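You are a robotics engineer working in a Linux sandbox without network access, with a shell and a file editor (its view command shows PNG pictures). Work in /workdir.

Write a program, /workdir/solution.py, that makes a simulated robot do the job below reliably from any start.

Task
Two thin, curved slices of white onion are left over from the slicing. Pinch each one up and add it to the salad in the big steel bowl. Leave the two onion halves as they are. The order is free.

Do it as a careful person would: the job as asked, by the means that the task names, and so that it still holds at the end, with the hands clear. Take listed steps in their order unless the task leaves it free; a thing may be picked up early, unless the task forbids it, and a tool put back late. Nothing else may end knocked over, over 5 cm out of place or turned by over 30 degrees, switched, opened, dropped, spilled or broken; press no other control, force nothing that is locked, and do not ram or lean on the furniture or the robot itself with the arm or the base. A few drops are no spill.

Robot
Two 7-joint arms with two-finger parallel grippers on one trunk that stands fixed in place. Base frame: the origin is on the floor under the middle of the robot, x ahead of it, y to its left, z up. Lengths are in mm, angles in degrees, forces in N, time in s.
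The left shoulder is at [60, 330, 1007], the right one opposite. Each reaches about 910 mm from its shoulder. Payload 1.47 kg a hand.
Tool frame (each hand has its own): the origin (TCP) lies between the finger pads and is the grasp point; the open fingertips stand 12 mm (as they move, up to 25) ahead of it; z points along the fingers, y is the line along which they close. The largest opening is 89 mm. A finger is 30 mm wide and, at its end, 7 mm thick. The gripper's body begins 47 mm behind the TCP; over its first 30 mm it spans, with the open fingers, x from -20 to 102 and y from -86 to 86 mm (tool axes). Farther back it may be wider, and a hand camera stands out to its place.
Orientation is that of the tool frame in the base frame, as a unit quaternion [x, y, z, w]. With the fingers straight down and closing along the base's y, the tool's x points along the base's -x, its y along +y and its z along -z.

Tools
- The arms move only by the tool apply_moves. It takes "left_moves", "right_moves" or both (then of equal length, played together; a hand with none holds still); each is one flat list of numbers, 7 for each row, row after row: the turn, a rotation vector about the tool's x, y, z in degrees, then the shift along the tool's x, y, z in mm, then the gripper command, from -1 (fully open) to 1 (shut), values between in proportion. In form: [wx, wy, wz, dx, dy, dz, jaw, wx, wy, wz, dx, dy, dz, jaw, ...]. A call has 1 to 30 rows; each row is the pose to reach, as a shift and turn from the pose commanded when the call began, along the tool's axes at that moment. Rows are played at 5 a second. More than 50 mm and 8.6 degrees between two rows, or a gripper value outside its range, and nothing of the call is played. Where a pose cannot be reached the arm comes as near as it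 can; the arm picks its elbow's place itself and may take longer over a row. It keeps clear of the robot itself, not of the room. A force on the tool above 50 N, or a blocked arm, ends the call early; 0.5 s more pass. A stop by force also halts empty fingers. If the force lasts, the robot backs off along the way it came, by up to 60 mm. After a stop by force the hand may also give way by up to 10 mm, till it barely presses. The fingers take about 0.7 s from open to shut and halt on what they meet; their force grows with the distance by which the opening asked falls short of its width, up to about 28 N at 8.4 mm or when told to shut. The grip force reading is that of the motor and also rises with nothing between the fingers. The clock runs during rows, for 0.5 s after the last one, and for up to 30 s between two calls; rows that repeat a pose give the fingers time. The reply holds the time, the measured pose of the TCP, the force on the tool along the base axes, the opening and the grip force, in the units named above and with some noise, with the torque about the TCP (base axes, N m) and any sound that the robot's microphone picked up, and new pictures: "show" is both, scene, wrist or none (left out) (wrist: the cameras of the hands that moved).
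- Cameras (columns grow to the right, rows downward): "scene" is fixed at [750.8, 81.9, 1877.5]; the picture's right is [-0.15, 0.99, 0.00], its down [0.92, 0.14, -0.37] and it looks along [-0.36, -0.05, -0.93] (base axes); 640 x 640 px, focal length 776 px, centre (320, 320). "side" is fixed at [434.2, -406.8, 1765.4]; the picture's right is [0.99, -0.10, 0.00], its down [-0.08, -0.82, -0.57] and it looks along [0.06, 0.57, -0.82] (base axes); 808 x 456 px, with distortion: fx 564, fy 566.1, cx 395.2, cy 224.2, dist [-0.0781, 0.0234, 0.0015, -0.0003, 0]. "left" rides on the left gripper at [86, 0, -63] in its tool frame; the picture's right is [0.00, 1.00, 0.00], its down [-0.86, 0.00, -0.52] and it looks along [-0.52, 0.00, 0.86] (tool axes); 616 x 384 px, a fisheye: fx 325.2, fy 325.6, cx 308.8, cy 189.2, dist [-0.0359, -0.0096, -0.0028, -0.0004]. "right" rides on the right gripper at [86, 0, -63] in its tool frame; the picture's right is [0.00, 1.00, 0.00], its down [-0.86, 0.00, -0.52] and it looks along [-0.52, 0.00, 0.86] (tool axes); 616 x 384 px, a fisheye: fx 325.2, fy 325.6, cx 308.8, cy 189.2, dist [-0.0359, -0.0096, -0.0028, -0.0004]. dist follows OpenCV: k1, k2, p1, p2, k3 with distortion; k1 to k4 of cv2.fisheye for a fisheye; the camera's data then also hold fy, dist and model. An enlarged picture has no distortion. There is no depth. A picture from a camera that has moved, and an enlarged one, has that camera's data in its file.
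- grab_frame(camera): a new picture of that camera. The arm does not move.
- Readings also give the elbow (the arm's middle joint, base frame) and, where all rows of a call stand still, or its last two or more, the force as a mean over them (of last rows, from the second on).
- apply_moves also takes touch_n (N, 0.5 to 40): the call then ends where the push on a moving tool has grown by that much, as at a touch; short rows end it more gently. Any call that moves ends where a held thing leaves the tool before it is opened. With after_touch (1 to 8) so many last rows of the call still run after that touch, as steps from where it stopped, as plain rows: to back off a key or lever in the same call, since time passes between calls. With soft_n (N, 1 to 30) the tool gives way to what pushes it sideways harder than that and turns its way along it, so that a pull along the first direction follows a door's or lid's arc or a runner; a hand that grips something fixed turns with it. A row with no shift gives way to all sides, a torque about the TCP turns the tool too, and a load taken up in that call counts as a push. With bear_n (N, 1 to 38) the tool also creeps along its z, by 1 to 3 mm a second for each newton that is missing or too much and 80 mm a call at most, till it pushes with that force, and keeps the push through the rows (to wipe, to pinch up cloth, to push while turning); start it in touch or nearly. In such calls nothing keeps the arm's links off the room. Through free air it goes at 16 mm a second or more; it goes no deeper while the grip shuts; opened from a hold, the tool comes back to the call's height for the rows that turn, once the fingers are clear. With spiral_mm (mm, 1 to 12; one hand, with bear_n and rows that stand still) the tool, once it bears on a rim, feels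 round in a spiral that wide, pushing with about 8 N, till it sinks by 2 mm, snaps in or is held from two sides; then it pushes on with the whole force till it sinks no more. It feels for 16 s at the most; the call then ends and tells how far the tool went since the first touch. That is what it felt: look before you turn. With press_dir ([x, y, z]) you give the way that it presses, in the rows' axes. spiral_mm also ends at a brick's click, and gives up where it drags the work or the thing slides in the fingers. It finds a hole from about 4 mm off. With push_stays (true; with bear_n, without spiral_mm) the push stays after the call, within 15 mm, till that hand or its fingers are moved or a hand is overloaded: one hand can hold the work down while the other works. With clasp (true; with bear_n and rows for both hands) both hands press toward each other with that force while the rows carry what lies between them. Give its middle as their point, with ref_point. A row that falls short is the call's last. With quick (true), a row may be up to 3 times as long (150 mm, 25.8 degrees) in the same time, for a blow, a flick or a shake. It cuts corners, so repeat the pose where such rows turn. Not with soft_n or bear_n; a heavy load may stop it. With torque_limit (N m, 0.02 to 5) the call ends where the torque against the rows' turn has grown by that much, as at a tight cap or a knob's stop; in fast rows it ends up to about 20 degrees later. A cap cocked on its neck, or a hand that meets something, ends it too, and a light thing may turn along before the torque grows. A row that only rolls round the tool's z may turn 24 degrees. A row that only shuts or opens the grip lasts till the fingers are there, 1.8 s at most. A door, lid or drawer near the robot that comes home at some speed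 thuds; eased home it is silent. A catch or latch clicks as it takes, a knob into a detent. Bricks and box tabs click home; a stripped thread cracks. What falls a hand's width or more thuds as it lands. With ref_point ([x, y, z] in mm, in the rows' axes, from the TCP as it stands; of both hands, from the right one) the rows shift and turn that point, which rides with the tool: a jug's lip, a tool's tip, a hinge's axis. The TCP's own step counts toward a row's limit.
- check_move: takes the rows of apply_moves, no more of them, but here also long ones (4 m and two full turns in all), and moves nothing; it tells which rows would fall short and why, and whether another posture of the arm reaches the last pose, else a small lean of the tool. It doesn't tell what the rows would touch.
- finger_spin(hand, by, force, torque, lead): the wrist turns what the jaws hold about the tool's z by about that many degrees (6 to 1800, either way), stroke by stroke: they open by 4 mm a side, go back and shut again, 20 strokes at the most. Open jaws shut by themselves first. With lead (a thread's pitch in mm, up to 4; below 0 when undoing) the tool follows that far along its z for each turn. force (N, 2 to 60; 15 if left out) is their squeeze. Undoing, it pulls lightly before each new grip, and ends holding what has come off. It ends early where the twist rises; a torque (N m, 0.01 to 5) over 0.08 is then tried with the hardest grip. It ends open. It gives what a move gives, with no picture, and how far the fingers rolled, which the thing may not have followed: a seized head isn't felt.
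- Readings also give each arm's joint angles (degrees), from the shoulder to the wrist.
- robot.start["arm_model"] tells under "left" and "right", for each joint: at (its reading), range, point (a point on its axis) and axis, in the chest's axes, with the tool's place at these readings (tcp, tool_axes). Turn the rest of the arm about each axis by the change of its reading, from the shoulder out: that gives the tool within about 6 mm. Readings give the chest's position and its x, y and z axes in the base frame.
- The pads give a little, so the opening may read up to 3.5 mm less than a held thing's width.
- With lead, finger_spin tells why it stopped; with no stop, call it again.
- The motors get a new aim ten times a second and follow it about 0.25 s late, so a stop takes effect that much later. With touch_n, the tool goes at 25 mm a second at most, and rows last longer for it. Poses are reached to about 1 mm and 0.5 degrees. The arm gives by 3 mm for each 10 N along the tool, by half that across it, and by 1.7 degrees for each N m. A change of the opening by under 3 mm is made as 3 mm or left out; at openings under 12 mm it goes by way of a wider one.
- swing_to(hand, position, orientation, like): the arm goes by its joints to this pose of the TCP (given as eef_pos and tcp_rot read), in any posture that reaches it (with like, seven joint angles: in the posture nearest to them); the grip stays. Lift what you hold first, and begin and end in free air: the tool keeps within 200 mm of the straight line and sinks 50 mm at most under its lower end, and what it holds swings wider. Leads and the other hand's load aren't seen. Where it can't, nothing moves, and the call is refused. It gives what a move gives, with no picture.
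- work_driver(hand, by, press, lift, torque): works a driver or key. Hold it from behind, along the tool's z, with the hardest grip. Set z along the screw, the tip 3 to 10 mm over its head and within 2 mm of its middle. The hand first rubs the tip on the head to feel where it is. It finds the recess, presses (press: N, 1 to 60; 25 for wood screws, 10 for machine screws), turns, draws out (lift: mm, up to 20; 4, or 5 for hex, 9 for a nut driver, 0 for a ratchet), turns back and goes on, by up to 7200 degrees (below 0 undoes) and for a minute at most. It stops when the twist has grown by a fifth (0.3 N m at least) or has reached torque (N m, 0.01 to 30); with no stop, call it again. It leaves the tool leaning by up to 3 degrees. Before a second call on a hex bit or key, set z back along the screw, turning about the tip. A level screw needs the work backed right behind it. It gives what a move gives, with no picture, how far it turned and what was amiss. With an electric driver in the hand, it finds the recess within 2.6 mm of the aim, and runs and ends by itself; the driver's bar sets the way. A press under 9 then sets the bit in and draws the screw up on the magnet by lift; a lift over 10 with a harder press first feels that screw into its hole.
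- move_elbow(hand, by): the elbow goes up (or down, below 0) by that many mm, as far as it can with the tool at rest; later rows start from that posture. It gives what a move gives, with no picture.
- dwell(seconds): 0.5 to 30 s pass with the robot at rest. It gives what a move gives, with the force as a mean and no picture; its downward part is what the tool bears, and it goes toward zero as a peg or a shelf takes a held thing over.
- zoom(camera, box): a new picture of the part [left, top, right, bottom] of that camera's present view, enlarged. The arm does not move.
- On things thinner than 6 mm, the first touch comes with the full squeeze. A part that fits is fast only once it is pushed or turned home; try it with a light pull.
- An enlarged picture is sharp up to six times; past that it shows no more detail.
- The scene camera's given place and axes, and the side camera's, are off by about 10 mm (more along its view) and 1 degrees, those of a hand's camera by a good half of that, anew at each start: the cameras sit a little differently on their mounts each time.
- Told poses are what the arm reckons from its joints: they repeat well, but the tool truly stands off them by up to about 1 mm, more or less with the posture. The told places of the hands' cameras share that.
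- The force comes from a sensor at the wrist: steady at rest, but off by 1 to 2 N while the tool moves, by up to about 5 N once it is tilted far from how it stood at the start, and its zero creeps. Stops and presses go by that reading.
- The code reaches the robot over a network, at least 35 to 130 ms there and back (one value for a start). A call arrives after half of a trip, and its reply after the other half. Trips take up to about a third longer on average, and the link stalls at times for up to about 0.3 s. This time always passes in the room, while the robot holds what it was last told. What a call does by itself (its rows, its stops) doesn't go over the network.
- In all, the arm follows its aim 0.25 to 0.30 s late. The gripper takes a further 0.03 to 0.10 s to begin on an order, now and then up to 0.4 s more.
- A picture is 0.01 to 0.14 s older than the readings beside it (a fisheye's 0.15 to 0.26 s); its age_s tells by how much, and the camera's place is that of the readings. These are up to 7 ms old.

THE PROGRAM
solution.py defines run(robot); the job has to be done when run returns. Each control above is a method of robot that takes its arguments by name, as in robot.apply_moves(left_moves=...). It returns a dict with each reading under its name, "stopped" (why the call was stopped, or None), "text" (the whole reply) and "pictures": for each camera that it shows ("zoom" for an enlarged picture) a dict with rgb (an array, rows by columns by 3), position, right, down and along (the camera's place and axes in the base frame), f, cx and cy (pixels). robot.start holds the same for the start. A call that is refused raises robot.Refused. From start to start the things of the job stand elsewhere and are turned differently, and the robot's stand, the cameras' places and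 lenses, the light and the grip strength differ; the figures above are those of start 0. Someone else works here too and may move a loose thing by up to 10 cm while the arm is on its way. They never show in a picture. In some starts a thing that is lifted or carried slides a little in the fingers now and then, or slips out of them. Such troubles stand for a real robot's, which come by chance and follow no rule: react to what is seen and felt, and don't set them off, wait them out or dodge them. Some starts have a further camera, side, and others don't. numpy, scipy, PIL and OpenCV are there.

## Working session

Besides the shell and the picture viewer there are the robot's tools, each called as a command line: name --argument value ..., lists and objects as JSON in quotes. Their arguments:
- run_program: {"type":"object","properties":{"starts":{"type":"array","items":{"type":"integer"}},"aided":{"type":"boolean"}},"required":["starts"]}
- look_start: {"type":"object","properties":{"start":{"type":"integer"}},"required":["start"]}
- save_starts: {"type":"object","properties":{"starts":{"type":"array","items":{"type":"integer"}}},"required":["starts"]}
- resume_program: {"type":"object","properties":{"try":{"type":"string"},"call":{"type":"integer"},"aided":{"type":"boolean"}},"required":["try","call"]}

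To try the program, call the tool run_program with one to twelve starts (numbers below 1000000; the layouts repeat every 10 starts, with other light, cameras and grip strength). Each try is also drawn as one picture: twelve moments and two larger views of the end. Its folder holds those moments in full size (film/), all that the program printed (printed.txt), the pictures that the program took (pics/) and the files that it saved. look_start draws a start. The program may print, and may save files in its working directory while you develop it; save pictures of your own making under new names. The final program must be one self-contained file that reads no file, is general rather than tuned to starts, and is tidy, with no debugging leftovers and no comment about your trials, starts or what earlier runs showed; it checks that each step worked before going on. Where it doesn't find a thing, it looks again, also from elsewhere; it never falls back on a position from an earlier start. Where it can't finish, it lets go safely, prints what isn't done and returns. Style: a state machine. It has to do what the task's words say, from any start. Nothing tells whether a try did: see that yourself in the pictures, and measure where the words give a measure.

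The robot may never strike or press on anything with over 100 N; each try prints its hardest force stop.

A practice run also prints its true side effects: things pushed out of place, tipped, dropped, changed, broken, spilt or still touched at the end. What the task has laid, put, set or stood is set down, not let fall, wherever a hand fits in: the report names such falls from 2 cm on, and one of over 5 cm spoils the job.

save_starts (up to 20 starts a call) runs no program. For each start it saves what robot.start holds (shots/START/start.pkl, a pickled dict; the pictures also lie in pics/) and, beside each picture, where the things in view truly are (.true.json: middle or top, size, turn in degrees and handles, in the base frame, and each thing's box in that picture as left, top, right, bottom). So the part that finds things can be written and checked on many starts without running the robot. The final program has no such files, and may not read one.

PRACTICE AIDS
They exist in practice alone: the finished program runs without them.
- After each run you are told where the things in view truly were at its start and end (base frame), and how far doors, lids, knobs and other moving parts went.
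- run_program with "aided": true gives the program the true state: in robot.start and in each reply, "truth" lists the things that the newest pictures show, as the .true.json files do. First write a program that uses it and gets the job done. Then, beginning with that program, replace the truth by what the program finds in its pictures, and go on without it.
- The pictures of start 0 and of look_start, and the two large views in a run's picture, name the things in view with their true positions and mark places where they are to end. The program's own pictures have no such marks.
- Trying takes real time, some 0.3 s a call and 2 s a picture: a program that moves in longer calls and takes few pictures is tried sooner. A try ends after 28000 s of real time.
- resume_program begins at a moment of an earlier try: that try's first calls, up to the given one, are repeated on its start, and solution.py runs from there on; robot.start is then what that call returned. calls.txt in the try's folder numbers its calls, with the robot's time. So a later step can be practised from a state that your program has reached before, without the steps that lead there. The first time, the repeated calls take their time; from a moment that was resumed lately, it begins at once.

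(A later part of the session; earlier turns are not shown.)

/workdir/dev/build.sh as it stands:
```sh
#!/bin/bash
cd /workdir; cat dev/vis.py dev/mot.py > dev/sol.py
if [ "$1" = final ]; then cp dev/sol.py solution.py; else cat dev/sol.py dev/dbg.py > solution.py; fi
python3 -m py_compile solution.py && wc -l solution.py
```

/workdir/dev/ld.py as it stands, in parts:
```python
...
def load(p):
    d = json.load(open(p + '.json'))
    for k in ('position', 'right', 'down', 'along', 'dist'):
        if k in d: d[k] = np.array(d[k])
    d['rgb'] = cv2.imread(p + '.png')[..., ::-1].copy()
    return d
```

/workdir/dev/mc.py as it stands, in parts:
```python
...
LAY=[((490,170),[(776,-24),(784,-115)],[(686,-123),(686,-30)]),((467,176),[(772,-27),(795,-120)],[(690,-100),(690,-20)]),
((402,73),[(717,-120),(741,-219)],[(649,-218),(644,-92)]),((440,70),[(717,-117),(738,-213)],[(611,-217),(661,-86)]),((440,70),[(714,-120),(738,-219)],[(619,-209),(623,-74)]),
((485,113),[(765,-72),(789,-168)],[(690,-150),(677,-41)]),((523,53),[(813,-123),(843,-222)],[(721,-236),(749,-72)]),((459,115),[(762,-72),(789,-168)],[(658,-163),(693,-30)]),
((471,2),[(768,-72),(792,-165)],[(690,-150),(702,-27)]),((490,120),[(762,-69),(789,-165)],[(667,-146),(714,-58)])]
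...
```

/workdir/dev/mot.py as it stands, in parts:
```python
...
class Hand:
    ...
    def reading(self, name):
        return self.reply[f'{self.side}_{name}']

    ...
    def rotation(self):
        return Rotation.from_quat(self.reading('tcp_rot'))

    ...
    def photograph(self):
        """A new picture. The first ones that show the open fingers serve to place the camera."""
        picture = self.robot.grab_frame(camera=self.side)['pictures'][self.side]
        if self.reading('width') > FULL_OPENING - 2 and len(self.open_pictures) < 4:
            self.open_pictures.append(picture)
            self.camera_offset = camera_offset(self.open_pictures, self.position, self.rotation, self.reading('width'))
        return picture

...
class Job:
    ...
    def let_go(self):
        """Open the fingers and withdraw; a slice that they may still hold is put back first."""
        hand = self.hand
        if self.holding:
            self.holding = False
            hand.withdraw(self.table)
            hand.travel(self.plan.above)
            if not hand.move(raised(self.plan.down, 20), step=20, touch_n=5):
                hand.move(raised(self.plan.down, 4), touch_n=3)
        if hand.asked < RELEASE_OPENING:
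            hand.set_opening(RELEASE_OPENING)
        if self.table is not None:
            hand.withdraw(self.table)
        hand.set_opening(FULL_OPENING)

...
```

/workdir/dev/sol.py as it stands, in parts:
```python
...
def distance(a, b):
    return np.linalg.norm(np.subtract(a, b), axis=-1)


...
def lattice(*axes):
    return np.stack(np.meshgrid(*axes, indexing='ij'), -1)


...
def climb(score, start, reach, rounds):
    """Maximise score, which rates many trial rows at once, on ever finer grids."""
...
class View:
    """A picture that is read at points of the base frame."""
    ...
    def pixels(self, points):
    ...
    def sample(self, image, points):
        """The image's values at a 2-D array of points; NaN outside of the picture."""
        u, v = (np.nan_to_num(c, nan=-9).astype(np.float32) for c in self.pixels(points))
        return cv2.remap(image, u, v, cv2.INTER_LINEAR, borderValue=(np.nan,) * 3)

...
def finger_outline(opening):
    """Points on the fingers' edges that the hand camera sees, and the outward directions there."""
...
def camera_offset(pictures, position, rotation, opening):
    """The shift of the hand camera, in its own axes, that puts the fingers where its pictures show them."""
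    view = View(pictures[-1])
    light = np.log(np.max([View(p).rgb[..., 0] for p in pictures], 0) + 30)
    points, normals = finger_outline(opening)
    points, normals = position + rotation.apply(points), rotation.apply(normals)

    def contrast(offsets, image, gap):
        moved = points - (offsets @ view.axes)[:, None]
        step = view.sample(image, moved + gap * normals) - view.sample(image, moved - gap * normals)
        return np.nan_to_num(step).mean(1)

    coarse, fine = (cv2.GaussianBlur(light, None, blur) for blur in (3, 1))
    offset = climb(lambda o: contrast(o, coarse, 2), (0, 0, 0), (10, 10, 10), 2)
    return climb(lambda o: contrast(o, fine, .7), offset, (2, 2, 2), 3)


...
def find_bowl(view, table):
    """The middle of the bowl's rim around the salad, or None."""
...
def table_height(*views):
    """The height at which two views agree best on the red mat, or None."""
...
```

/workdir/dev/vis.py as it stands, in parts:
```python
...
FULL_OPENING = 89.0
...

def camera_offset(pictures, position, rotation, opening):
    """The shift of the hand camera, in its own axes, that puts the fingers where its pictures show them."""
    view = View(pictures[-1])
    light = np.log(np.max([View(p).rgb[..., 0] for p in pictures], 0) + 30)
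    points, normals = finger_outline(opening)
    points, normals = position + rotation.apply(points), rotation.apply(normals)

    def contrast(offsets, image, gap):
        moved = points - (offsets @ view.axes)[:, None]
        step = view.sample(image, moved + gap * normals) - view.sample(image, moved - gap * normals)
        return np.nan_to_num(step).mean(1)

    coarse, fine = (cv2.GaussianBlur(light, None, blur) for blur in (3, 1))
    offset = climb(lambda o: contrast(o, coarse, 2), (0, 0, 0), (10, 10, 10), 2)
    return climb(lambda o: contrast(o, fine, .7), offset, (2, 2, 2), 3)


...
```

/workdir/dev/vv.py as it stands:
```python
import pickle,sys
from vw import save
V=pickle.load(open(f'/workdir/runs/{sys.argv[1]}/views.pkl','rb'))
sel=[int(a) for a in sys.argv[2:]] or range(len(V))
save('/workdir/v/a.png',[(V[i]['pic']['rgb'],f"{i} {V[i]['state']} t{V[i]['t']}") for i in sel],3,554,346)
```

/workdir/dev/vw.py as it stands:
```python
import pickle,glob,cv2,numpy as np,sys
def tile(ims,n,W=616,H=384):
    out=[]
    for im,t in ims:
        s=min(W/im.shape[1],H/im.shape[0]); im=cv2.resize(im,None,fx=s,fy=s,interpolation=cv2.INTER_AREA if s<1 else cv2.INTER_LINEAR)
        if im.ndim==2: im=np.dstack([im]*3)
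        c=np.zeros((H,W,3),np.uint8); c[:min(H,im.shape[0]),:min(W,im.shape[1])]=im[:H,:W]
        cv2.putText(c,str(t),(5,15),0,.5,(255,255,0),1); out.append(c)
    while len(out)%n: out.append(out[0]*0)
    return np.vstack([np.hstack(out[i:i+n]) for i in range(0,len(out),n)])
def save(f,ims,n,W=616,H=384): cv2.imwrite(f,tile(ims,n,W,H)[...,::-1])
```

```bash
cd /workdir; cat runs/034*77776*/states.txt | cut -c1-200 | head -60; sed -n 1,45p runs/034*77776*/log.txt | cut -c1-170
```

```text
survey table 867.2 bowl [518.  58.] halves [([ 810., -123.]), ([ 837., -219.])] seen [(([735.6, -66.1]), 135), (([ 724.4, -226.9]), 50)] -> APPR
approach right [747.8 -59.2] h136 tw293 pitch -0 roll 22.0 w4 [-40.3 -40.3] -> DESC
descend  table 879.3 -> RECO
recover  -> SURV
survey table 879.3 bowl [515.  60.] halves [([ 795., -120.]), ([ 822., -213.])] seen [(([723.7, -66.1]), 136), (([ 714. , -220.7]), 50)] -> APPR
approach right [740.2 -60.1] h136 tw113 pitch -0 roll -22.0 w4 [-40.3 -40.3] -> DESC
descend  table 879.0 -> DRAW
draw  -> RECO
recover  -> SURV
survey table 879.0 bowl [515.  37.] halves [([ 795., -120.]), ([ 822., -213.])] seen [(([ 713.8, -222.7]), 51), (([689.5, -94.6]), 116)] -> APPR
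approach right [ 721.4 -229.4] h50 tw312 pitch 0 roll 0.0 w30  -> DESC
descend (0.2 1.0 -6) table 880.7 -> ALIG
align  -> None
recover  -> SURV
survey table 880.7 bowl [513.  60.] halves [([ 792., -120.]), ([ 819., -213.])] seen [(([687.1, -94.7]), 118), (([ 711.7, -221.7]), 51)] -> APPR
approach right [704.9 -91.6] h118 tw188 pitch 0 roll 0.0 w30  -> DESC
descend (-9.5 2.9 2) table 880.7 -> ALIG
align  -> None
recover  -> SURV
survey table 880.7 bowl [489.  60.] halves [([ 792., -120.]), ([ 819., -213.])] seen [(([ 711.2, -221.2]), 51), (([688. , -93.9]), 116)] -> APPR
approach right [ 721.5 -229.2] h49 tw310 pitch 0 roll 0.0 w30  -> DESC
descend (-3.4 1.0 -2) table 880.6 -> ALIG
align  -> None
recover  -> SURV
survey table 880.6 bowl [513.  60.] halves [([ 792., -120.]), ([ 822., -213.])] seen [(([689. , -93.9]), 116), (([ 711.7, -221.2]), 52)] -> APPR
approach right [705.  -92.4] h119 tw189 pitch 0 roll 0.0 w30  -> DESC
descend (-7.6 2.5 4) table 880.5 -> ALIG
align  -> None
recover  -> SURV
survey table 880.5 bowl [511.  62.] halves [([ 792., -120.]), ([ 819., -213.])] seen [(([ 712.4, -221.5]), 51), (([688. , -93.7]), 116)] -> APPR
approach right [ 733.6 -233.7] h50 tw132 pitch 0 roll 0.0 w30  -> DESC
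descend (-4.2 1.9 8) table 880.4 -> ALIG
align  -> None
recover  -> SURV
survey table 880.4 bowl [486.  56.] halves [([ 792., -120.]), ([ 822., -213.])] seen [(([686.7, -94.9]), 118), (([ 711.2, -221.1]), 52)] -> APPR
approach right [696.5 -91. ] h119 tw293 pitch -0 roll 6.0 w4 [-40.3 -40.3] -> DESC
descend  table 881.7 -> DRAW
draw  -> RECO
recover  -> SURV
survey table 881.7 bowl [485.  62.] halves [([ 792., -120.]), ([ 819., -213.])] seen [(([ 710.7, -220.2]), 52), (([681.7, -97.6]), 110)] -> APPR
approach right [ 734.4 -235.2] h52 tw134 pitch 0 roll 0.0 w30  -> DESC
descend (-18.5 -3.1 -14) table 880.6 -> ALIG
align (8.6 3.3 19) -> None
recover  -> SURV
survey table 880.6 bowl [485.  60.] halves [([ 792., -120.]), ([ 819., -213.])] seen [(([ 681.2, -106. ]), 112)] -> APPR
approach right [691.7 -95.6] h114 tw279 pitch -0 roll 6.0 w4 [-49.4 -28.5] -> DESC
descend  table 879.7 -> DRAW
draw  -> RECO
recover  -> SURV
survey table 879.7 bowl [509.  61.] halves [([ 819., -120.]), ([ 852., -228.])] seen [(([ 733.9, -233.3]), 50)] -> APPR
approach right [ 735.5 -231.7] h50 tw132 pitch 0 roll 0.0 w30  -> DESC
descend (-4.1 3.6 8) table 880.5 -> ALIG
align (-3.9 -0.6 4) (-2.6 -0.8 -2) (0.9 -0.2 3) -> PINC
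pinch  h3.6 max 0.5 -> None
recover  -> SURV
survey table 880.5 bowl [485.  62.] halves [([ 819., -120.]), ([ 852., -228.])] seen [] -> FINI
finish  -> None
SURVEY
  t3.0 l n12 [279.8, 420.5, 1226.8] F[-0.1, 0.0, -0.1] ask89.00 w88.8 g0.1 j [11, -38, -16, 103, -10, 113, -112]  
  t5.2 r n7 [359.3, 0.4, 1129.8] F[0.0, 0.1, -0.3] ask89.00 w88.8 g0.0 j [70, -5, -21, 95, -1, 89, -115]  
  t7.6 r n8 [559.9, -171.4, 1130.4] F[0.1, 0.1, -0.4] ask89.00 w88.8 g0.1 j [50, 14, -40, 75, 9, 93, -153]  
  t9.3 r n5 [560.4, -49.2, 1130.0] F[0.1, 0.1, -0.3] ask89.00 w88.8 g0.1 j [50, 27, -34, 56, 15, 99, -143]  
APPROACH
  t16.4 r n18 [649.8, -69.8, 1074.9] F[0.4, 0.5, -0.1] ask89.00 w88.8 g0.0 j [54, 33, -51, 67, 33, 80, -41]  
  t20.2 r n15 [722.0, -87.3, 1027.3] F[0.1, 0.1, -0.9] ask89.00 w88.8 g0.1 j [51, 44, -59, 67, 54, 71, 40]  
DESCEND
  t24.9 r n18 [729.9, -82.5, 1027.3] F[0.1, -0.4, -0.9] ask4.00 w3.9 g0.0 j [42, 41, -43, 64, 42, 68, -72]  
  t27.5 r n10 [734.9, -79.7, 1027.9] F[0.0, 0.1, -0.7] ask4.00 w3.9 g0.1 j [38, 41, -37, 61, 38, 67, -132]  
  t32.8 r n7 [773.9, -40.4, 928.6] F[0.2, 0.2, -0.7] ask4.00 w3.9 g0.1 j [34, 56, -31, 50, 40, 61, -130]  
  t35.5 r n10 [780.2, -34.6, 913.7] F[0.0, 0.0, -0.5] ask4.00 w3.9 g0.1 j [32, 59, -30, 47, 40, 61, -128]  
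  t37.3 r n18 [780.2, -34.7, 905.5] F[0.0, -0.2, 0.1] ask4.00 w3.9 g0.1 j [33, 59, -30, 47, 40, 60, -129] stopped in row 6 (right hand): 
  t38.4 r n2 [780.3, -34.6, 907.6] F[-0.1, 0.0, -0.8] ask4.00 w3.9 g0.0 j [33, 59, -30, 47, 40, 60, -129]  
RECOVER
  t39.4 r n1 [780.3, -34.3, 908.8] F[0.0, 0.4, 1.8] ask22.00 w21.6 g0.0 j [33, 59, -30, 47, 40, 60, -129]  
  t40.4 r n2 [780.0, -35.3, 921.4] F[-0.3, 0.0, -0.8] ask22.00 w21.9 g0.0 j [32, 58, -30, 46, 39, 62, -128]  
  t42.0 r n5 [746.3, -68.5, 1041.3] F[0.0, 0.0, -0.7] ask22.00 w21.9 g0.1 j [33, 44, -31, 51, 34, 70, -127]  
  t43.2 r n1 [746.3, -68.4, 1041.1] F[-0.2, -0.2, -0.6] ask89.00 w88.8 g0.1 j [33, 44, -31, 51, 34, 70, -127]  
SURVEY
  t46.2 r n12 [358.6, -0.8, 1128.1] F[0.3, 0.7, 0.0] ask89.00 w88.8 g0.0 j [72, -6, -22, 96, -2, 88, -115]  
  t48.6 r n8 [560.5, -170.5, 1129.5] F[-0.1, -0.3, -0.4] ask89.00 w88.8 g0.0 j [54, 15, -46, 75, 11, 93, -154]  
  t50.3 r n5 [559.0, -49.4, 1129.6] F[0.3, 0.2, -0.6] ask89.00 w88.8 g0.1 j [52, 28, -38, 57, 17, 99, -144]  
APPROACH
  t56.1 r n16 [700.9, -79.9, 1042.1] F[0.2, 0.2, 0.2] ask89.00 w88.8 g0.0 j [42, 47, -50, 48, 38, 86, -55]  
DESCEND
  t60.6 r n17 [726.3, -81.0, 1040.4] F[-0.2, -0.7, -0.8] ask4.00 w3.6 g0.0 j [49, 47, -61, 61, 56, 75, 42]  
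  t66.0 r n7 [766.6, -41.3, 940.0] F[0.0, 0.2, -0.4] ask4.00 w3.6 g0.1 j [43, 60, -55, 52, 61, 68, 44]  
  t68.8 r n10 [771.7, -35.6, 925.4] F[-0.1, 0.5, -0.7] ask4.00 w3.6 g0.1 j [42, 62, -54, 50, 62, 67, 44]  
  t72.0 r n18 [772.2, -35.4, 905.1] F[0.1, 0.0, 0.6] ask4.00 w3.6 g0.0 j [43, 63, -53, 52, 62, 65, 43] stopped in row 13 (right hand) 
  t73.1 r n2 [772.2, -35.7, 907.3] F[0.1, -0.2, -0.6] ask4.00 w3.6 g0.0 j [43, 63, -53, 52, 62, 65, 43]  
DRAW
  t74.1 r n2 [771.9, -35.5, 906.0] F[0.3, 0.0, -0.8] ask4.00 w3.6 g0.1 j [43, 63, -53, 52, 62, 65, 43]  
  t75.1 r n2 [772.0, -35.7, 906.4] F[0.1, -0.1, -0.6] ask4.00 w3.6 g0.0 j [43, 63, -53, 52, 62, 65, 43]  
  t78.3 r n13 [731.8, -76.3, 907.4] F[0.2, 0.2, -0.6] ask4.00 w3.6 g0.0 j [52, 52, -55, 75, 61, 59, 34]  
RECOVER
  t79.3 r n1 [732.0, -75.9, 908.4] F[0.1, 0.5, 2.0] ask22.00 w21.6 g0.1 j [52, 52, -55, 75, 61, 60, 34]  
  t80.4 r n2 [732.2, -76.2, 922.6] F[0.4, -0.1, -0.7] ask22.00 w21.6 g0.1 j [52, 51, -55, 74, 60, 61, 35]  
  t82.0 r n5 [698.5, -109.4, 1039.7] F[0.0, 0.3, -0.6] ask22.00 w21.6 g0.2 j [57, 40, -64, 75, 53, 71, 37]  
  t83.2 r n1 [698.5, -109.3, 1039.8] F[0.2, 0.3, -0.8] ask89.00 w88.5 g0.0 j [57, 40, -64, 75, 52, 71, 37]  
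SURVEY
  t87.4 r n18 [512.8, -49.3, 1089.7] F[0.2, 0.4, -0.5] ask89.00 w88.5 g0.1 j [91, 5, -63, 96, 8, 71, -43]  
  t91.0 r n15 [360.1, -0.4, 1130.8] F[0.2, 0.5, -0.6] ask89.00 w88.5 g0.1 j [105, -8, -52, 95, -6, 89, -111]  
  t93.5 r n8 [558.8, -171.7, 1130.0] F[0.1, 0.5, -0.7] ask89.00 w88.5 g0.1 j [68, 22, -67, 75, 20, 95, -160]  
```

View /workdir/runs/034_start77776/film.png

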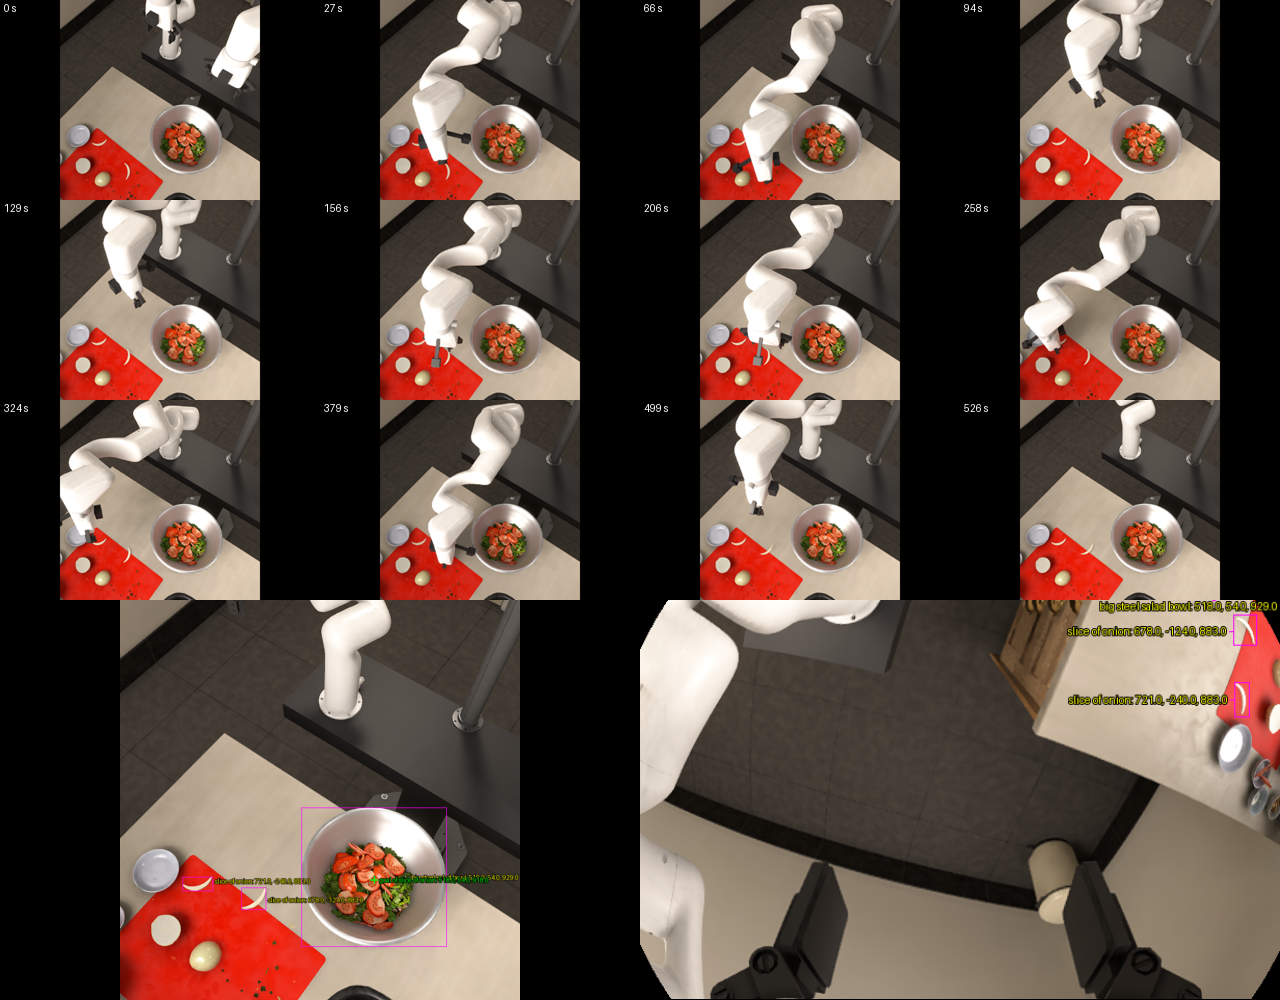

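```bash
cd /workdir/dev; python3 - <<'E'
import pickle, numpy as np
V=pickle.load(open('/workdir/runs/034_start77776/views.pkl','rb'))
for i,v in enumerate(V[:26]): print(i,v['state'],np.round(v['p']),np.round(v['off'],1),v['w'],v['table'])
E
python3 vv.py 034_start77776 0 1 2 3 11 12 13 14 19
```

```text
0 survey [ 359.    0. 1130.] [ 1.7 -9.4 -4.4] 88.8 None
1 survey [ 560. -171. 1130.] [  3.5  -0.8 -16.2] 88.8 None
2 survey [ 560.  -49. 1130.] [ 1.9 -9.5 -4.4] 88.8 None
3 approach [ 722.  -87. 1027.] [ 1.9 -9.5 -4.4] 88.8 867.1551185185186
4 survey [ 3.590e+02 -1.000e+00  1.128e+03] [ 1.9 -9.5 -4.4] 88.8 879.2835748608877
5 survey [ 560. -170. 1130.] [ 1.9 -9.5 -4.4] 88.8 879.2835748608877
6 survey [ 559.  -49. 1130.] [ 1.9 -9.5 -4.4] 88.8 879.2835748608877
7 approach [ 701.  -80. 1042.] [ 1.9 -9.5 -4.4] 88.8 879.2835748608877
8 survey [ 360.   -0. 1131.] [ 1.9 -9.5 -4.4] 88.5 878.9839845024878
9 survey [ 559. -172. 1130.] [ 1.9 -9.5 -4.4] 88.5 878.9839845024878
10 survey [ 560.  -50. 1130.] [ 1.9 -9.5 -4.4] 88.5 878.9839845024878
11 approach [ 709. -223. 1043.] [ 1.9 -9.5 -4.4] 88.5 878.9839845024878
12 descend [ 719. -230.  939.] [ 1.9 -9.5 -4.4] 29.7 878.9839845024878
13 align [ 720. -231.  907.] [ 1.9 -9.5 -4.4] 29.7 880.6740891598502
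14 survey [ 360.    0. 1129.] [ 1.9 -9.5 -4.4] 88.8 880.6740891598502
15 survey [ 561. -171. 1131.] [ 1.9 -9.5 -4.4] 88.8 880.6740891598502
16 survey [ 560.  -49. 1129.] [ 1.9 -9.5 -4.4] 88.8 880.6740891598502
17 approach [ 679.  -97. 1043.] [ 1.9 -9.5 -4.4] 88.8 880.6740891598502
18 descend [704. -95. 940.] [ 1.9 -9.5 -4.4] 29.7 880.6740891598502
19 align [713. -92. 907.] [ 1.9 -9.5 -4.4] 29.7 880.7497822148633
20 survey [ 360.    0. 1130.] [ 1.9 -9.5 -4.4] 88.8 880.7497822148633
21 survey [ 561. -170. 1129.] [ 1.9 -9.5 -4.4] 88.8 880.7497822148633
22 survey [ 559.  -50. 1132.] [ 1.9 -9.5 -4.4] 88.8 880.7497822148633
23 approach [ 706. -222. 1042.] [ 1.9 -9.5 -4.4] 88.8 880.7497822148633
24 descend [ 720. -231.  941.] [ 1.9 -9.5 -4.4] 29.7 880.7497822148633
25 align [ 718. -228.  907.] [ 1.9 -9.5 -4.4] 29.7 880.6449359146096
```

View /workdir/v/a.png

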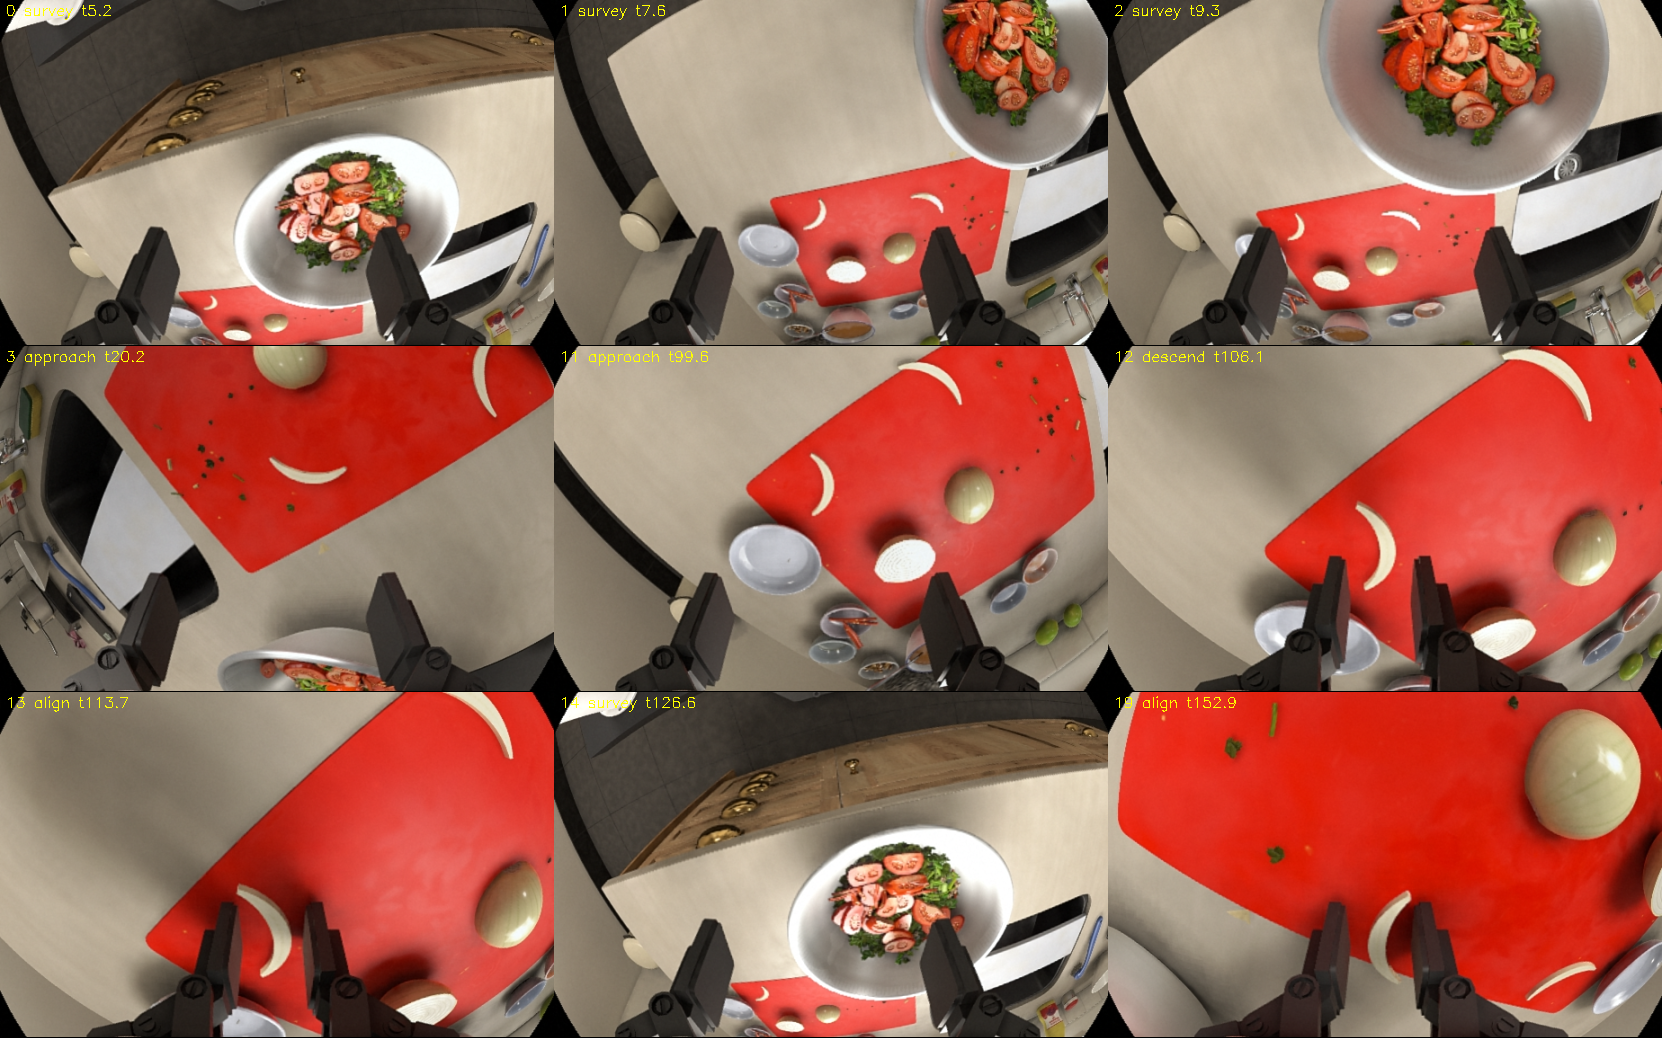

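```bash
cd /workdir/dev; cat > co.py <<'E'
import pickle, sys, time
from sol import *
from vw import save
V=pickle.load(open('/workdir/runs/034_start77776/views.pkl','rb'))
start=None
pics=[v['pic'] for v in V[:3]]
v=V[2]; rot=Rotation.from_quat(v['q'])
view=View(pics[-1])
light=np.log(np.max([View(p).rgb[...,0] for p in pics],0)+30)
points,normals=finger_outline(v['w'])
points,normals=v['p']+rot.apply(points),rot.apply(normals)
def contrast(offsets,image,gap):
    moved=points-(offsets@view.axes)[:,None]
    step=view.sample(image,moved+gap*normals)-view.sample(image,moved-gap*normals)
    return np.nan_to_num(step).mean(1)
coarse,fine=(cv2.GaussianBlur(light,None,b) for b in (3,1))
out=[]
for z in range(-30,12,3):
    g=lattice(np.arange(-14,14.1,.5),np.arange(-20,14.1,.5),[z]).reshape(-1,3).astype(float)
    c=contrast(g,coarse,2); f=contrast(g,fine,.7)
    print(z,g[c.argmax()][:2],round(c.max(),3),g[f.argmax()][:2],round(f.max(),3))
    out.append((f.max(),g[f.argmax()]))
best=max(out,key=lambda o:o[0])[1]
ims=[]
for off in (v['off'],best):
    im=cv2.resize(np.asarray(pics[-1]['rgb']),None,fx=3,fy=3)
    im=(255*(im/255.)**.6).astype(np.uint8)
    u,w=View(pics[-1],off).pixels(points)
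    for a,b in zip(u,w): cv2.circle(im,(int(3*a+1),int(3*b+1)),2,(0,255,0),-1)
    ims.append((im[650:],str(np.round(off,1))))
save('/workdir/v/a.png',ims,1,1848,502)
E
python3 co.py
```

```text
-30 [ 0.5 -3.5] 0.444 [ 0.  -3.5] 0.288
-27 [ 2. -3.] 0.616 [ 0.5 -3. ] 0.377
-24 [ 2.5 -2. ] 0.797 [ 2.5 -2.5] 0.482
-21 [ 2.5 -2. ] 0.844 [ 2.5 -2. ] 0.644
-18 [ 2.5 -2. ] 0.707 [ 3.5 -1. ] 0.382
-15 [ 2.5 -3.5] 0.49 [ 2.5 -5. ] 0.317
-12 [ 2. -6.] 0.465 [ 2.5 -6.5] 0.291
-9 [ 2.  -7.5] 0.469 [ 2.  -7.5] 0.303
-6 [ 2. -9.] 0.494 [ 2. -9.] 0.354
-3 [ 2.  -9.5] 0.486 [  2.  -10.5] 0.347
0 [10.5  2.5] 0.418 [11.   2.5] 0.295
3 [11.5  3. ] 0.359 [-9.  3.] 0.27
6 [13.5  3.5] 0.329 [-10.    3.5] 0.267
9 [ 8.5 -4.5] 0.329 [ 9.  -4.5] 0.244
```

View /workdir/v/a.png

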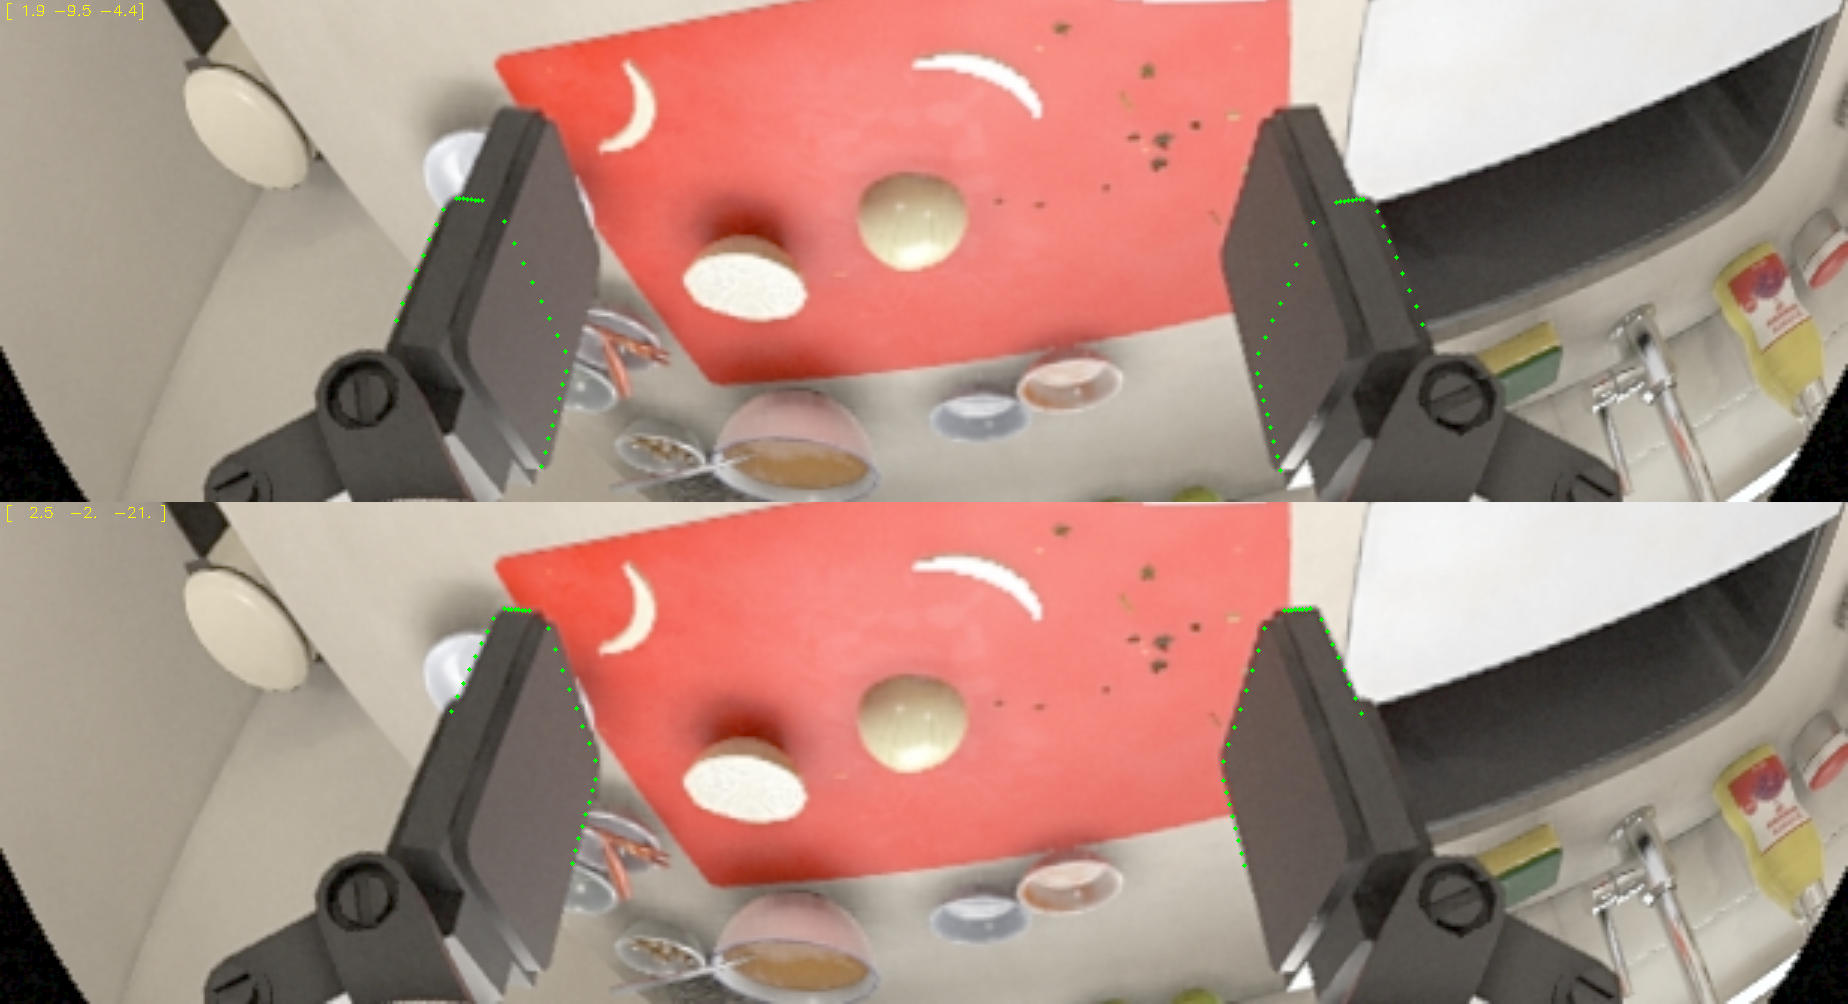

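```bash
cd /workdir/dev; python3 - <<'E'
s=open('vis.py').read()
old='''    offset = climb(lambda o: contrast(o, coarse, 2), (0, 0, 0), (10, 10, 10), 2)
    return climb(lambda o: contrast(o, fine, .7), offset, (2, 2, 2), 3)
'''
new='''    trials = lattice(*(np.arange(-most, most + 1, 1.5) for most in (18, 18, 33))).reshape(-1, 3)
    return climb(lambda o: contrast(o, fine, .7), trials[contrast(trials, coarse, 2).argmax()], (2, 2, 3), 3)
'''
assert old in s
open('vis.py','w').write(s.replace(old,new))
E
./build.sh
cat > co2.py <<'E'
import pickle, glob, time
from sol import *
def both(pics,p,rot,w):
    view=View(pics[-1])
    light=np.log(np.max([View(q).rgb[...,0] for q in pics],0)+30)
    points,normals=finger_outline(w)
    points,normals=p+rot.apply(points),rot.apply(normals)
    def contrast(offsets,image,gap):
        moved=points-(offsets@view.axes)[:,None]
        step=view.sample(image,moved+gap*normals)-view.sample(image,moved-gap*normals)
        return np.nan_to_num(step).mean(1)
    coarse=cv2.GaussianBlur(light,None,3)
    trials = lattice(*(np.arange(-most, most + 1, 1.5) for most in (18, 18, 33))).reshape(-1, 3)
    c=contrast(trials,coarse,2); b=trials[c.argmax()]
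    far=distance(trials,b)>8
    return c.max(), c[far].max()
seen=set(); offs=[]
for d in sorted(glob.glob('/workdir/runs/0*/views.pkl'),reverse=True):
    name=d.split('/')[3]; st=name.split('start')[1]
    if st in seen: continue
    try: V=pickle.load(open(d,'rb'))
    except Exception: continue
    if not V or 'side' not in V[0] or 'off' not in V[0]: continue
    seen.add(st)
    for side in ('right','left'):
        s=[v for v in V if v['side']==side and v['w']>87][:3]
        if not s: continue
        t=time.time()
        res=[camera_offset([v['pic'] for v in s[:k+1]],s[k]['p'],Rotation.from_quat(s[k]['q']),s[k]['w']) for k in range(len(s))]
        t=(time.time()-t)/len(s)
        a,b=both([v['pic'] for v in s],s[-1]['p'],Rotation.from_quat(s[-1]['q']),s[-1]['w'])
        offs.append(res[-1])
        flag=distance(res[-1],s[-1]['off'])>1 or max(distance(r,res[-1]) for r in res)>1.5 or b/a>.75
        if flag: print(name,side,len(s),np.round(res,1).tolist(),'old',np.round(s[-1]['off'],1),f'{a:.2f} {b/a:.2f} {t:.1f}s')
print(len(offs),np.round(np.mean(offs,0),1),np.round(np.std(offs,0),1),np.round(np.abs(offs).max(0),1))
E
python3 co2.py
```

```text
1006 solution.py
034_start77776 right 3 [[2.1, -1.7, -21.8], [1.6, -1.9, -21.6], [2.3, -1.9, -21.8]] old [ 1.9 -9.5 -4.4] 0.80 0.61 0.2s
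033_start912349 right 3 [[-1.7, 0.3, 19.2], [-1.6, 0.7, 18.8], [-1.5, 0.3, 19.2]] old [-3.7 -1.5 13.7] 0.89 0.49 0.2s
027_start55 right 3 [[1.6, 0.6, 18.4], [1.6, 0.7, 17.9], [1.3, 0.5, 18.4]] old [ 0.5 -0.2 16.2] 0.97 0.54 0.2s
023_start49 right 3 [[-0.2, 2.7, -4.7], [1.8, 3.4, -0.2], [0.5, 4.1, 0.5]] old [0.5 4.1 0.6] 0.75 0.58 0.2s
023_start47 right 3 [[-2.3, -1.6, 12.2], [-2.4, -1.6, 11.2], [-1.8, -2.1, 10.5]] old [-1.8 -2.1 10.6] 0.70 0.62 0.2s
023_start45 right 3 [[0.6, 4.1, -4.7], [1.0, 3.4, -4.0], [2.2, 3.9, -3.6]] old [ 2.2  3.9 -3.6] 0.77 0.62 0.2s
023_start44 right 3 [[-3.6, -4.4, -12.1], [-3.4, -3.8, -12.2], [-2.3, -3.3, -11.7]] old [ -2.3  -3.3 -11.6] 0.73 0.63 0.2s
023_start43 right 3 [[2.3, -1.1, -13.5], [1.9, -1.2, -14.0], [1.9, 0.8, -13.5]] old [  1.9   0.7 -13.3] 0.70 0.59 0.2s
023_start42 right 3 [[-4.4, 1.2, 14.1], [-4.4, 1.1, 13.8], [-5.4, 0.4, 13.2]] old [-5.4  0.3 13.2] 0.79 0.53 0.2s
023_start40 right 3 [[-0.6, 0.7, -3.2], [0.1, 0.8, -4.1], [-0.8, 2.2, -3.8]] old [-0.8  2.3 -3.7] 0.70 0.63 0.2s
021_start37 right 3 [[-0.2, 1.1, 0.2], [-0.2, 1.4, -0.5], [-0.3, 3.4, -0.6]] old [-0.3  3.4 -0.7] 0.71 0.63 0.2s
021_start35 right 3 [[-0.3, 0.9, -0.4], [-0.1, 0.7, -0.7], [0.7, 0.7, -1.5]] old [ 0.7  0.7 -1.6] 0.81 0.59 0.2s
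021_start34 right 3 [[-7.6, -4.6, -4.0], [-7.7, -4.4, -4.1], [-6.1, -5.4, -4.9]] old [-6.1 -5.4 -4.9] 0.79 0.59 0.2s
021_start33 right 3 [[-6.6, -0.8, 8.1], [-6.4, -0.5, 7.7], [-6.8, 0.8, 7.7]] old [-6.8  0.8  7.6] 0.77 0.57 0.2s
021_start32 right 3 [[2.1, -3.4, -2.4], [2.4, -3.6, -2.6], [0.5, -3.1, -3.2]] old [ 0.5 -3.1 -3.1] 0.71 0.58 0.2s
021_start31 right 3 [[2.4, -5.8, 13.1], [2.5, -5.9, 12.5], [1.8, -4.4, 13.2]] old [ 1.8 -4.4 13.3] 0.78 0.51 0.2s
021_start30 right 3 [[-1.0, 0.5, 2.2], [-1.3, 0.9, 1.8], [-0.3, -0.4, 1.2]] old [-0.3 -0.4  1.2] 0.78 0.63 0.2sTraceback (most recent call last):
  File "/workdir/dev/co2.py", line 23, in <module>
    if not V or 'side' not in V[0] or 'off' not in V[0]: continue
                              ~^^^
KeyError: 0
```

```bash
cd /workdir/dev; python3 - <<'E'
s=open('vis.py').read()
old=s[s.index("def camera_offset("):s.index("    def contrast(offsets, image, gap):")]
new='''def camera_offset(pictures, position, rotation):
    """The shift of a hand camera, in its own axes, that puts the open fingers where its pictures show them.

    The tool's position and rotation are those at the first picture.
    """
    view = View(pictures[0])
    light = np.log(np.max([View(p).rgb[..., 0] for p in pictures], 0) + 30)
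    points, normals = finger_outline(FULL_OPENING)
    points, normals = position + rotation.apply(points), rotation.apply(normals)

'''
open('vis.py','w').write(s.replace(old,new))
s=open('mot.py').read()
old="            self.camera_offset = camera_offset(self.open_pictures, self.position, self.rotation, self.reading('width'))\n"
new="""            self.camera_offset = camera_offset(self.open_pictures, self.first_posture['position'],
                                               Rotation.from_quat(self.first_posture['orientation']))
"""
assert old in s
open('mot.py','w').write(s.replace(old,new))
E
./build.sh; sed -n 1,30p mc.py | cut -c1-220
```

```text
1010 solution.py
import sys,pickle,time,collections,numpy as np
sys.path.insert(0,'/workdir/dev')
from sol import *
import sol
LAY=[((490,170),[(776,-24),(784,-115)],[(686,-123),(686,-30)]),((467,176),[(772,-27),(795,-120)],[(690,-100),(690,-20)]),
((402,73),[(717,-120),(741,-219)],[(649,-218),(644,-92)]),((440,70),[(717,-117),(738,-213)],[(611,-217),(661,-86)]),((440,70),[(714,-120),(738,-219)],[(619,-209),(623,-74)]),
((485,113),[(765,-72),(789,-168)],[(690,-150),(677,-41)]),((523,53),[(813,-123),(843,-222)],[(721,-236),(749,-72)]),((459,115),[(762,-72),(789,-168)],[(658,-163),(693,-30)]),
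((471,2),[(768,-72),(792,-165)],[(690,-150),(702,-27)]),((490,120),[(762,-69),(789,-165)],[(667,-146),(714,-58)])]
class R: Refused=KeyError; start=pickle.load(open('/workdir/shots/0/start.pkl','rb'))
hands=[Hand(R,s) for s in('left','right')]
def cases(n,lo,hi,seed=0):
    g=np.random.default_rng(seed)
    while n:
        b,hs,ss=LAY[g.integers(10)]
        p=ss[g.integers(2)]+g.uniform(lo,hi)*unit(g.uniform(0,360)); h=g.uniform(0,360)
        arc=np.r_[p-ARC_RADIUS*unit(h),h]; sp=arc_points(arc,np.linspace(-1,1,9),np.zeros(9),0)[0,:,:2]
        if distance(sp,b).min()<150 or min(distance(sp,x).min() for x in hs)<40: continue
        n-=1
        yield Slice(p,h),np.array(b,float),[np.array(x,float) for x in hs]
def obst(b,hs): return [Obstacle(b,BOWL_RADIUS+12,881+BOWL_HEIGHT+12,.4),*(Obstacle(h,HALF_RADIUS+4,881+HALF_HEIGHT+4,0) for h in hs)]
if __name__=='__main__':
  for lo,hi in((0,30),(50,100)):
    c=collections.Counter(); t=time.time()
    for o,b,hs in cases(150,lo,hi):
        p=plan_pinch(hands,o,obst(b,hs),881)
        lean=None if p is None else np.linalg.norm(p.down.tilt)
        if p is not None and lean<4: c['upright']+=1; continue
        s=plan_stroke(hands,o,obst(b,hs),881)
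        c[('steep' if p else 'nopinch','stroke' if s else 'nostroke')]+=1
        if not s: print('  ',o.middle.round(),round(o.heading),'bowl',distance(o.middle,b).round(),'half',min(distance(o.middle,x) for x in hs).round(),'sh',distance(o.middle,hands[1].shoulder[:2]).round(),lean)
```

```bash
cd /workdir/dev; cat > th.py <<'E'
import pickle,glob,sys,re
from sol import *
from mc import LAY
seen=set()
for d in sorted(glob.glob('/workdir/runs/0[23]*/views.pkl'),reverse=True):
    name=d.split('/')[3]; run=int(name[:3]); st=int(name.split('start')[1])
    if run<25 or st in seen: continue
    V=pickle.load(open(d,'rb'))
    s=[v for v in V[:3] if v['state']=='survey']
    if len(s)<3: continue
    seen.add(st)
    off=camera_offset([v['pic'] for v in s],s[0]['p'],Rotation.from_quat(s[0]['q']))
    views=[View(v['pic'],off) for v in s]
    h=table_height(views[1],views[2])
    bs=[find_bowl(v,h) for v in views]
    print(name, np.round(off,1), round(h-881,1), [None if b is None else np.round(b-LAY[st%10][0]).astype(int).tolist() for b in bs])
E
python3 th.py
```

```text
034_start77776 [  2.1  -1.7 -22.2] 4.9 [[-9, 7], [-10, -7], [-10, -4]]
033_start912349 [-1.7  0.3 18.8] 4.8 [[-1, 3], None, None]
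033_start654324 [0.3 7.1 8.1] 0.7 [[1, 4], None, None]
033_start5002 [-1.2  1.9 -3.4] -1.0 [[-3, 7], None, None]
033_start480011 [-4.1  1.3  9.6] 0.1 [[6, 0], None, None]
033_start303038 [-6.1  7.6 -2. ] -0.3 [[-3, 7], None, None]
033_start20417 [1.7 0.7 1.6] -0.3 [[-5, 5], None, None]
033_start1066 [ 2.6  4.1 -5.3] 2.5 [[-6, 7], [-5, 0], [-9, -3]]
032_start18 [ 5.6 -3.9  5.5] 4.9 [[-11, 8], None, None]
032_start17 [3.5 1.1 0. ] 3.4 [[0, 1], None, None]
032_start15 [ 4.5  1.4 -2.7] 3.1 [[-3, 2], None, None]
032_start13 [ 0.8 -3.9 -7.6] 4.3 [[-3, 6], None, None]
032_start12 [ 0.7 -1.4  1.7] 2.1 [[0, 5], None, None]
032_start10 [ 0.3 -4.8  5.6] -1.2 [[1, -1], None, None]
031_start9 [-4.8  1.3  9.5] 7.0 [[-3, 4], None, None]
031_start7 [2.4 3.4 3.8] -0.7 [[0, 3], None, None]
031_start5 [ 2.6 -4.2  1.8] 7.5 [[-3, 4], None, None]
031_start4 [-1.1 -6.9  4. ] 5.6 [[2, 6], None, None]
031_start3 [-2.8 -0.2  1. ] 4.8 [[2, -4], None, None]
031_start16 [-4.3  0.3  3.2] 4.0 [[-7, 7], [-5, -2], [-5, 2]]
031_start1 [-1.7 -2.4 -4.9] 0.9 [[-2, 2], None, None]
029_start8 [-3.1  0.7 -3.6] 4.0 [[-3, 9], None, None]
029_start6 [-1.8  7.  -1.2] -2.1 [[-7, 6], [-3, 0], [-5, 3]]
029_start2 [2.6 0.8 5.7] -2.2 [[2, 5], None, None]
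029_start0 [ 2.5 -3.6  7.7] 4.0 [[-4, 3], None, None]
027_start63 [7.9 1.4 6. ] -0.4 [[-2, 6], None, None]
027_start62 [ 1.8 -0.3 -3.3] 2.6 [[0, 5], None, None]
027_start61 [ 2.7  0.8 -6.7] 0.9 [[-2, 3], None, None]
027_start60 [0.1 3.6 2.7] -1.5 [[2, -1], None, None]
027_start59 [-1.7 -3.7 -7.5] 2.3 [[-3, 4], None, None]
027_start57 [-1.2 -6.1  6.1] 3.0 [[-3, 3], None, None]
027_start55 [ 1.6  0.5 18.2] 2.0 [[-3, 5], None, None]
027_start54 [-0.7  8.1  0.9] 3.0 [[-4, 5], None, None]
027_start53 [ 0.7  5.7 -2.2] 3.8 [[-2, 8], None, None]
027_start52 [ 0.4 -1.9  7.2] 0.9 [[0, 5], None, None]
027_start51 [ 5.2 -3.6  3.6] 7.5 [[-2, -1], None, None]
027_start50 [ 1.7 -9.4 11.9] 5.7 [[-1, 1], None, None]
025_start48 [-5.3 -0.1 -3.3] 0.3 [[-3, 5], None, None]
025_start46 [ 2.7 -1.5 10.8] 6.8 [[-3, 3], [-9, -8], [-2, 5]]
025_start39 [ 2.9 -2.3 -0.8] -1.8 [[4, 5], None, None]
```

```bash
cd /workdir/dev; sed -i 's/        if hand.asked < RELEASE_OPENING:/        if SHUT_OPENING < hand.asked < RELEASE_OPENING:/' mot.py; ./build.sh; cat > bias.py <<'E'


_th = table_height
def table_height(*v):
    h = _th(*v)
    return h and h + _BIAS[0]
_BIAS = [0]
_run = run
def run(robot):
    t = [x for x in robot.start['truth'] if 'bowl' in str(x)] if 'truth' in robot.start else []
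    _BIAS[0] = (-20, 18)[int(abs(robot.start['pictures']['scene']['position'][0]) * 10) % 2]
    print('bias', _BIAS[0])
    _run(robot)
E
```

```text
1010 solution.py
```

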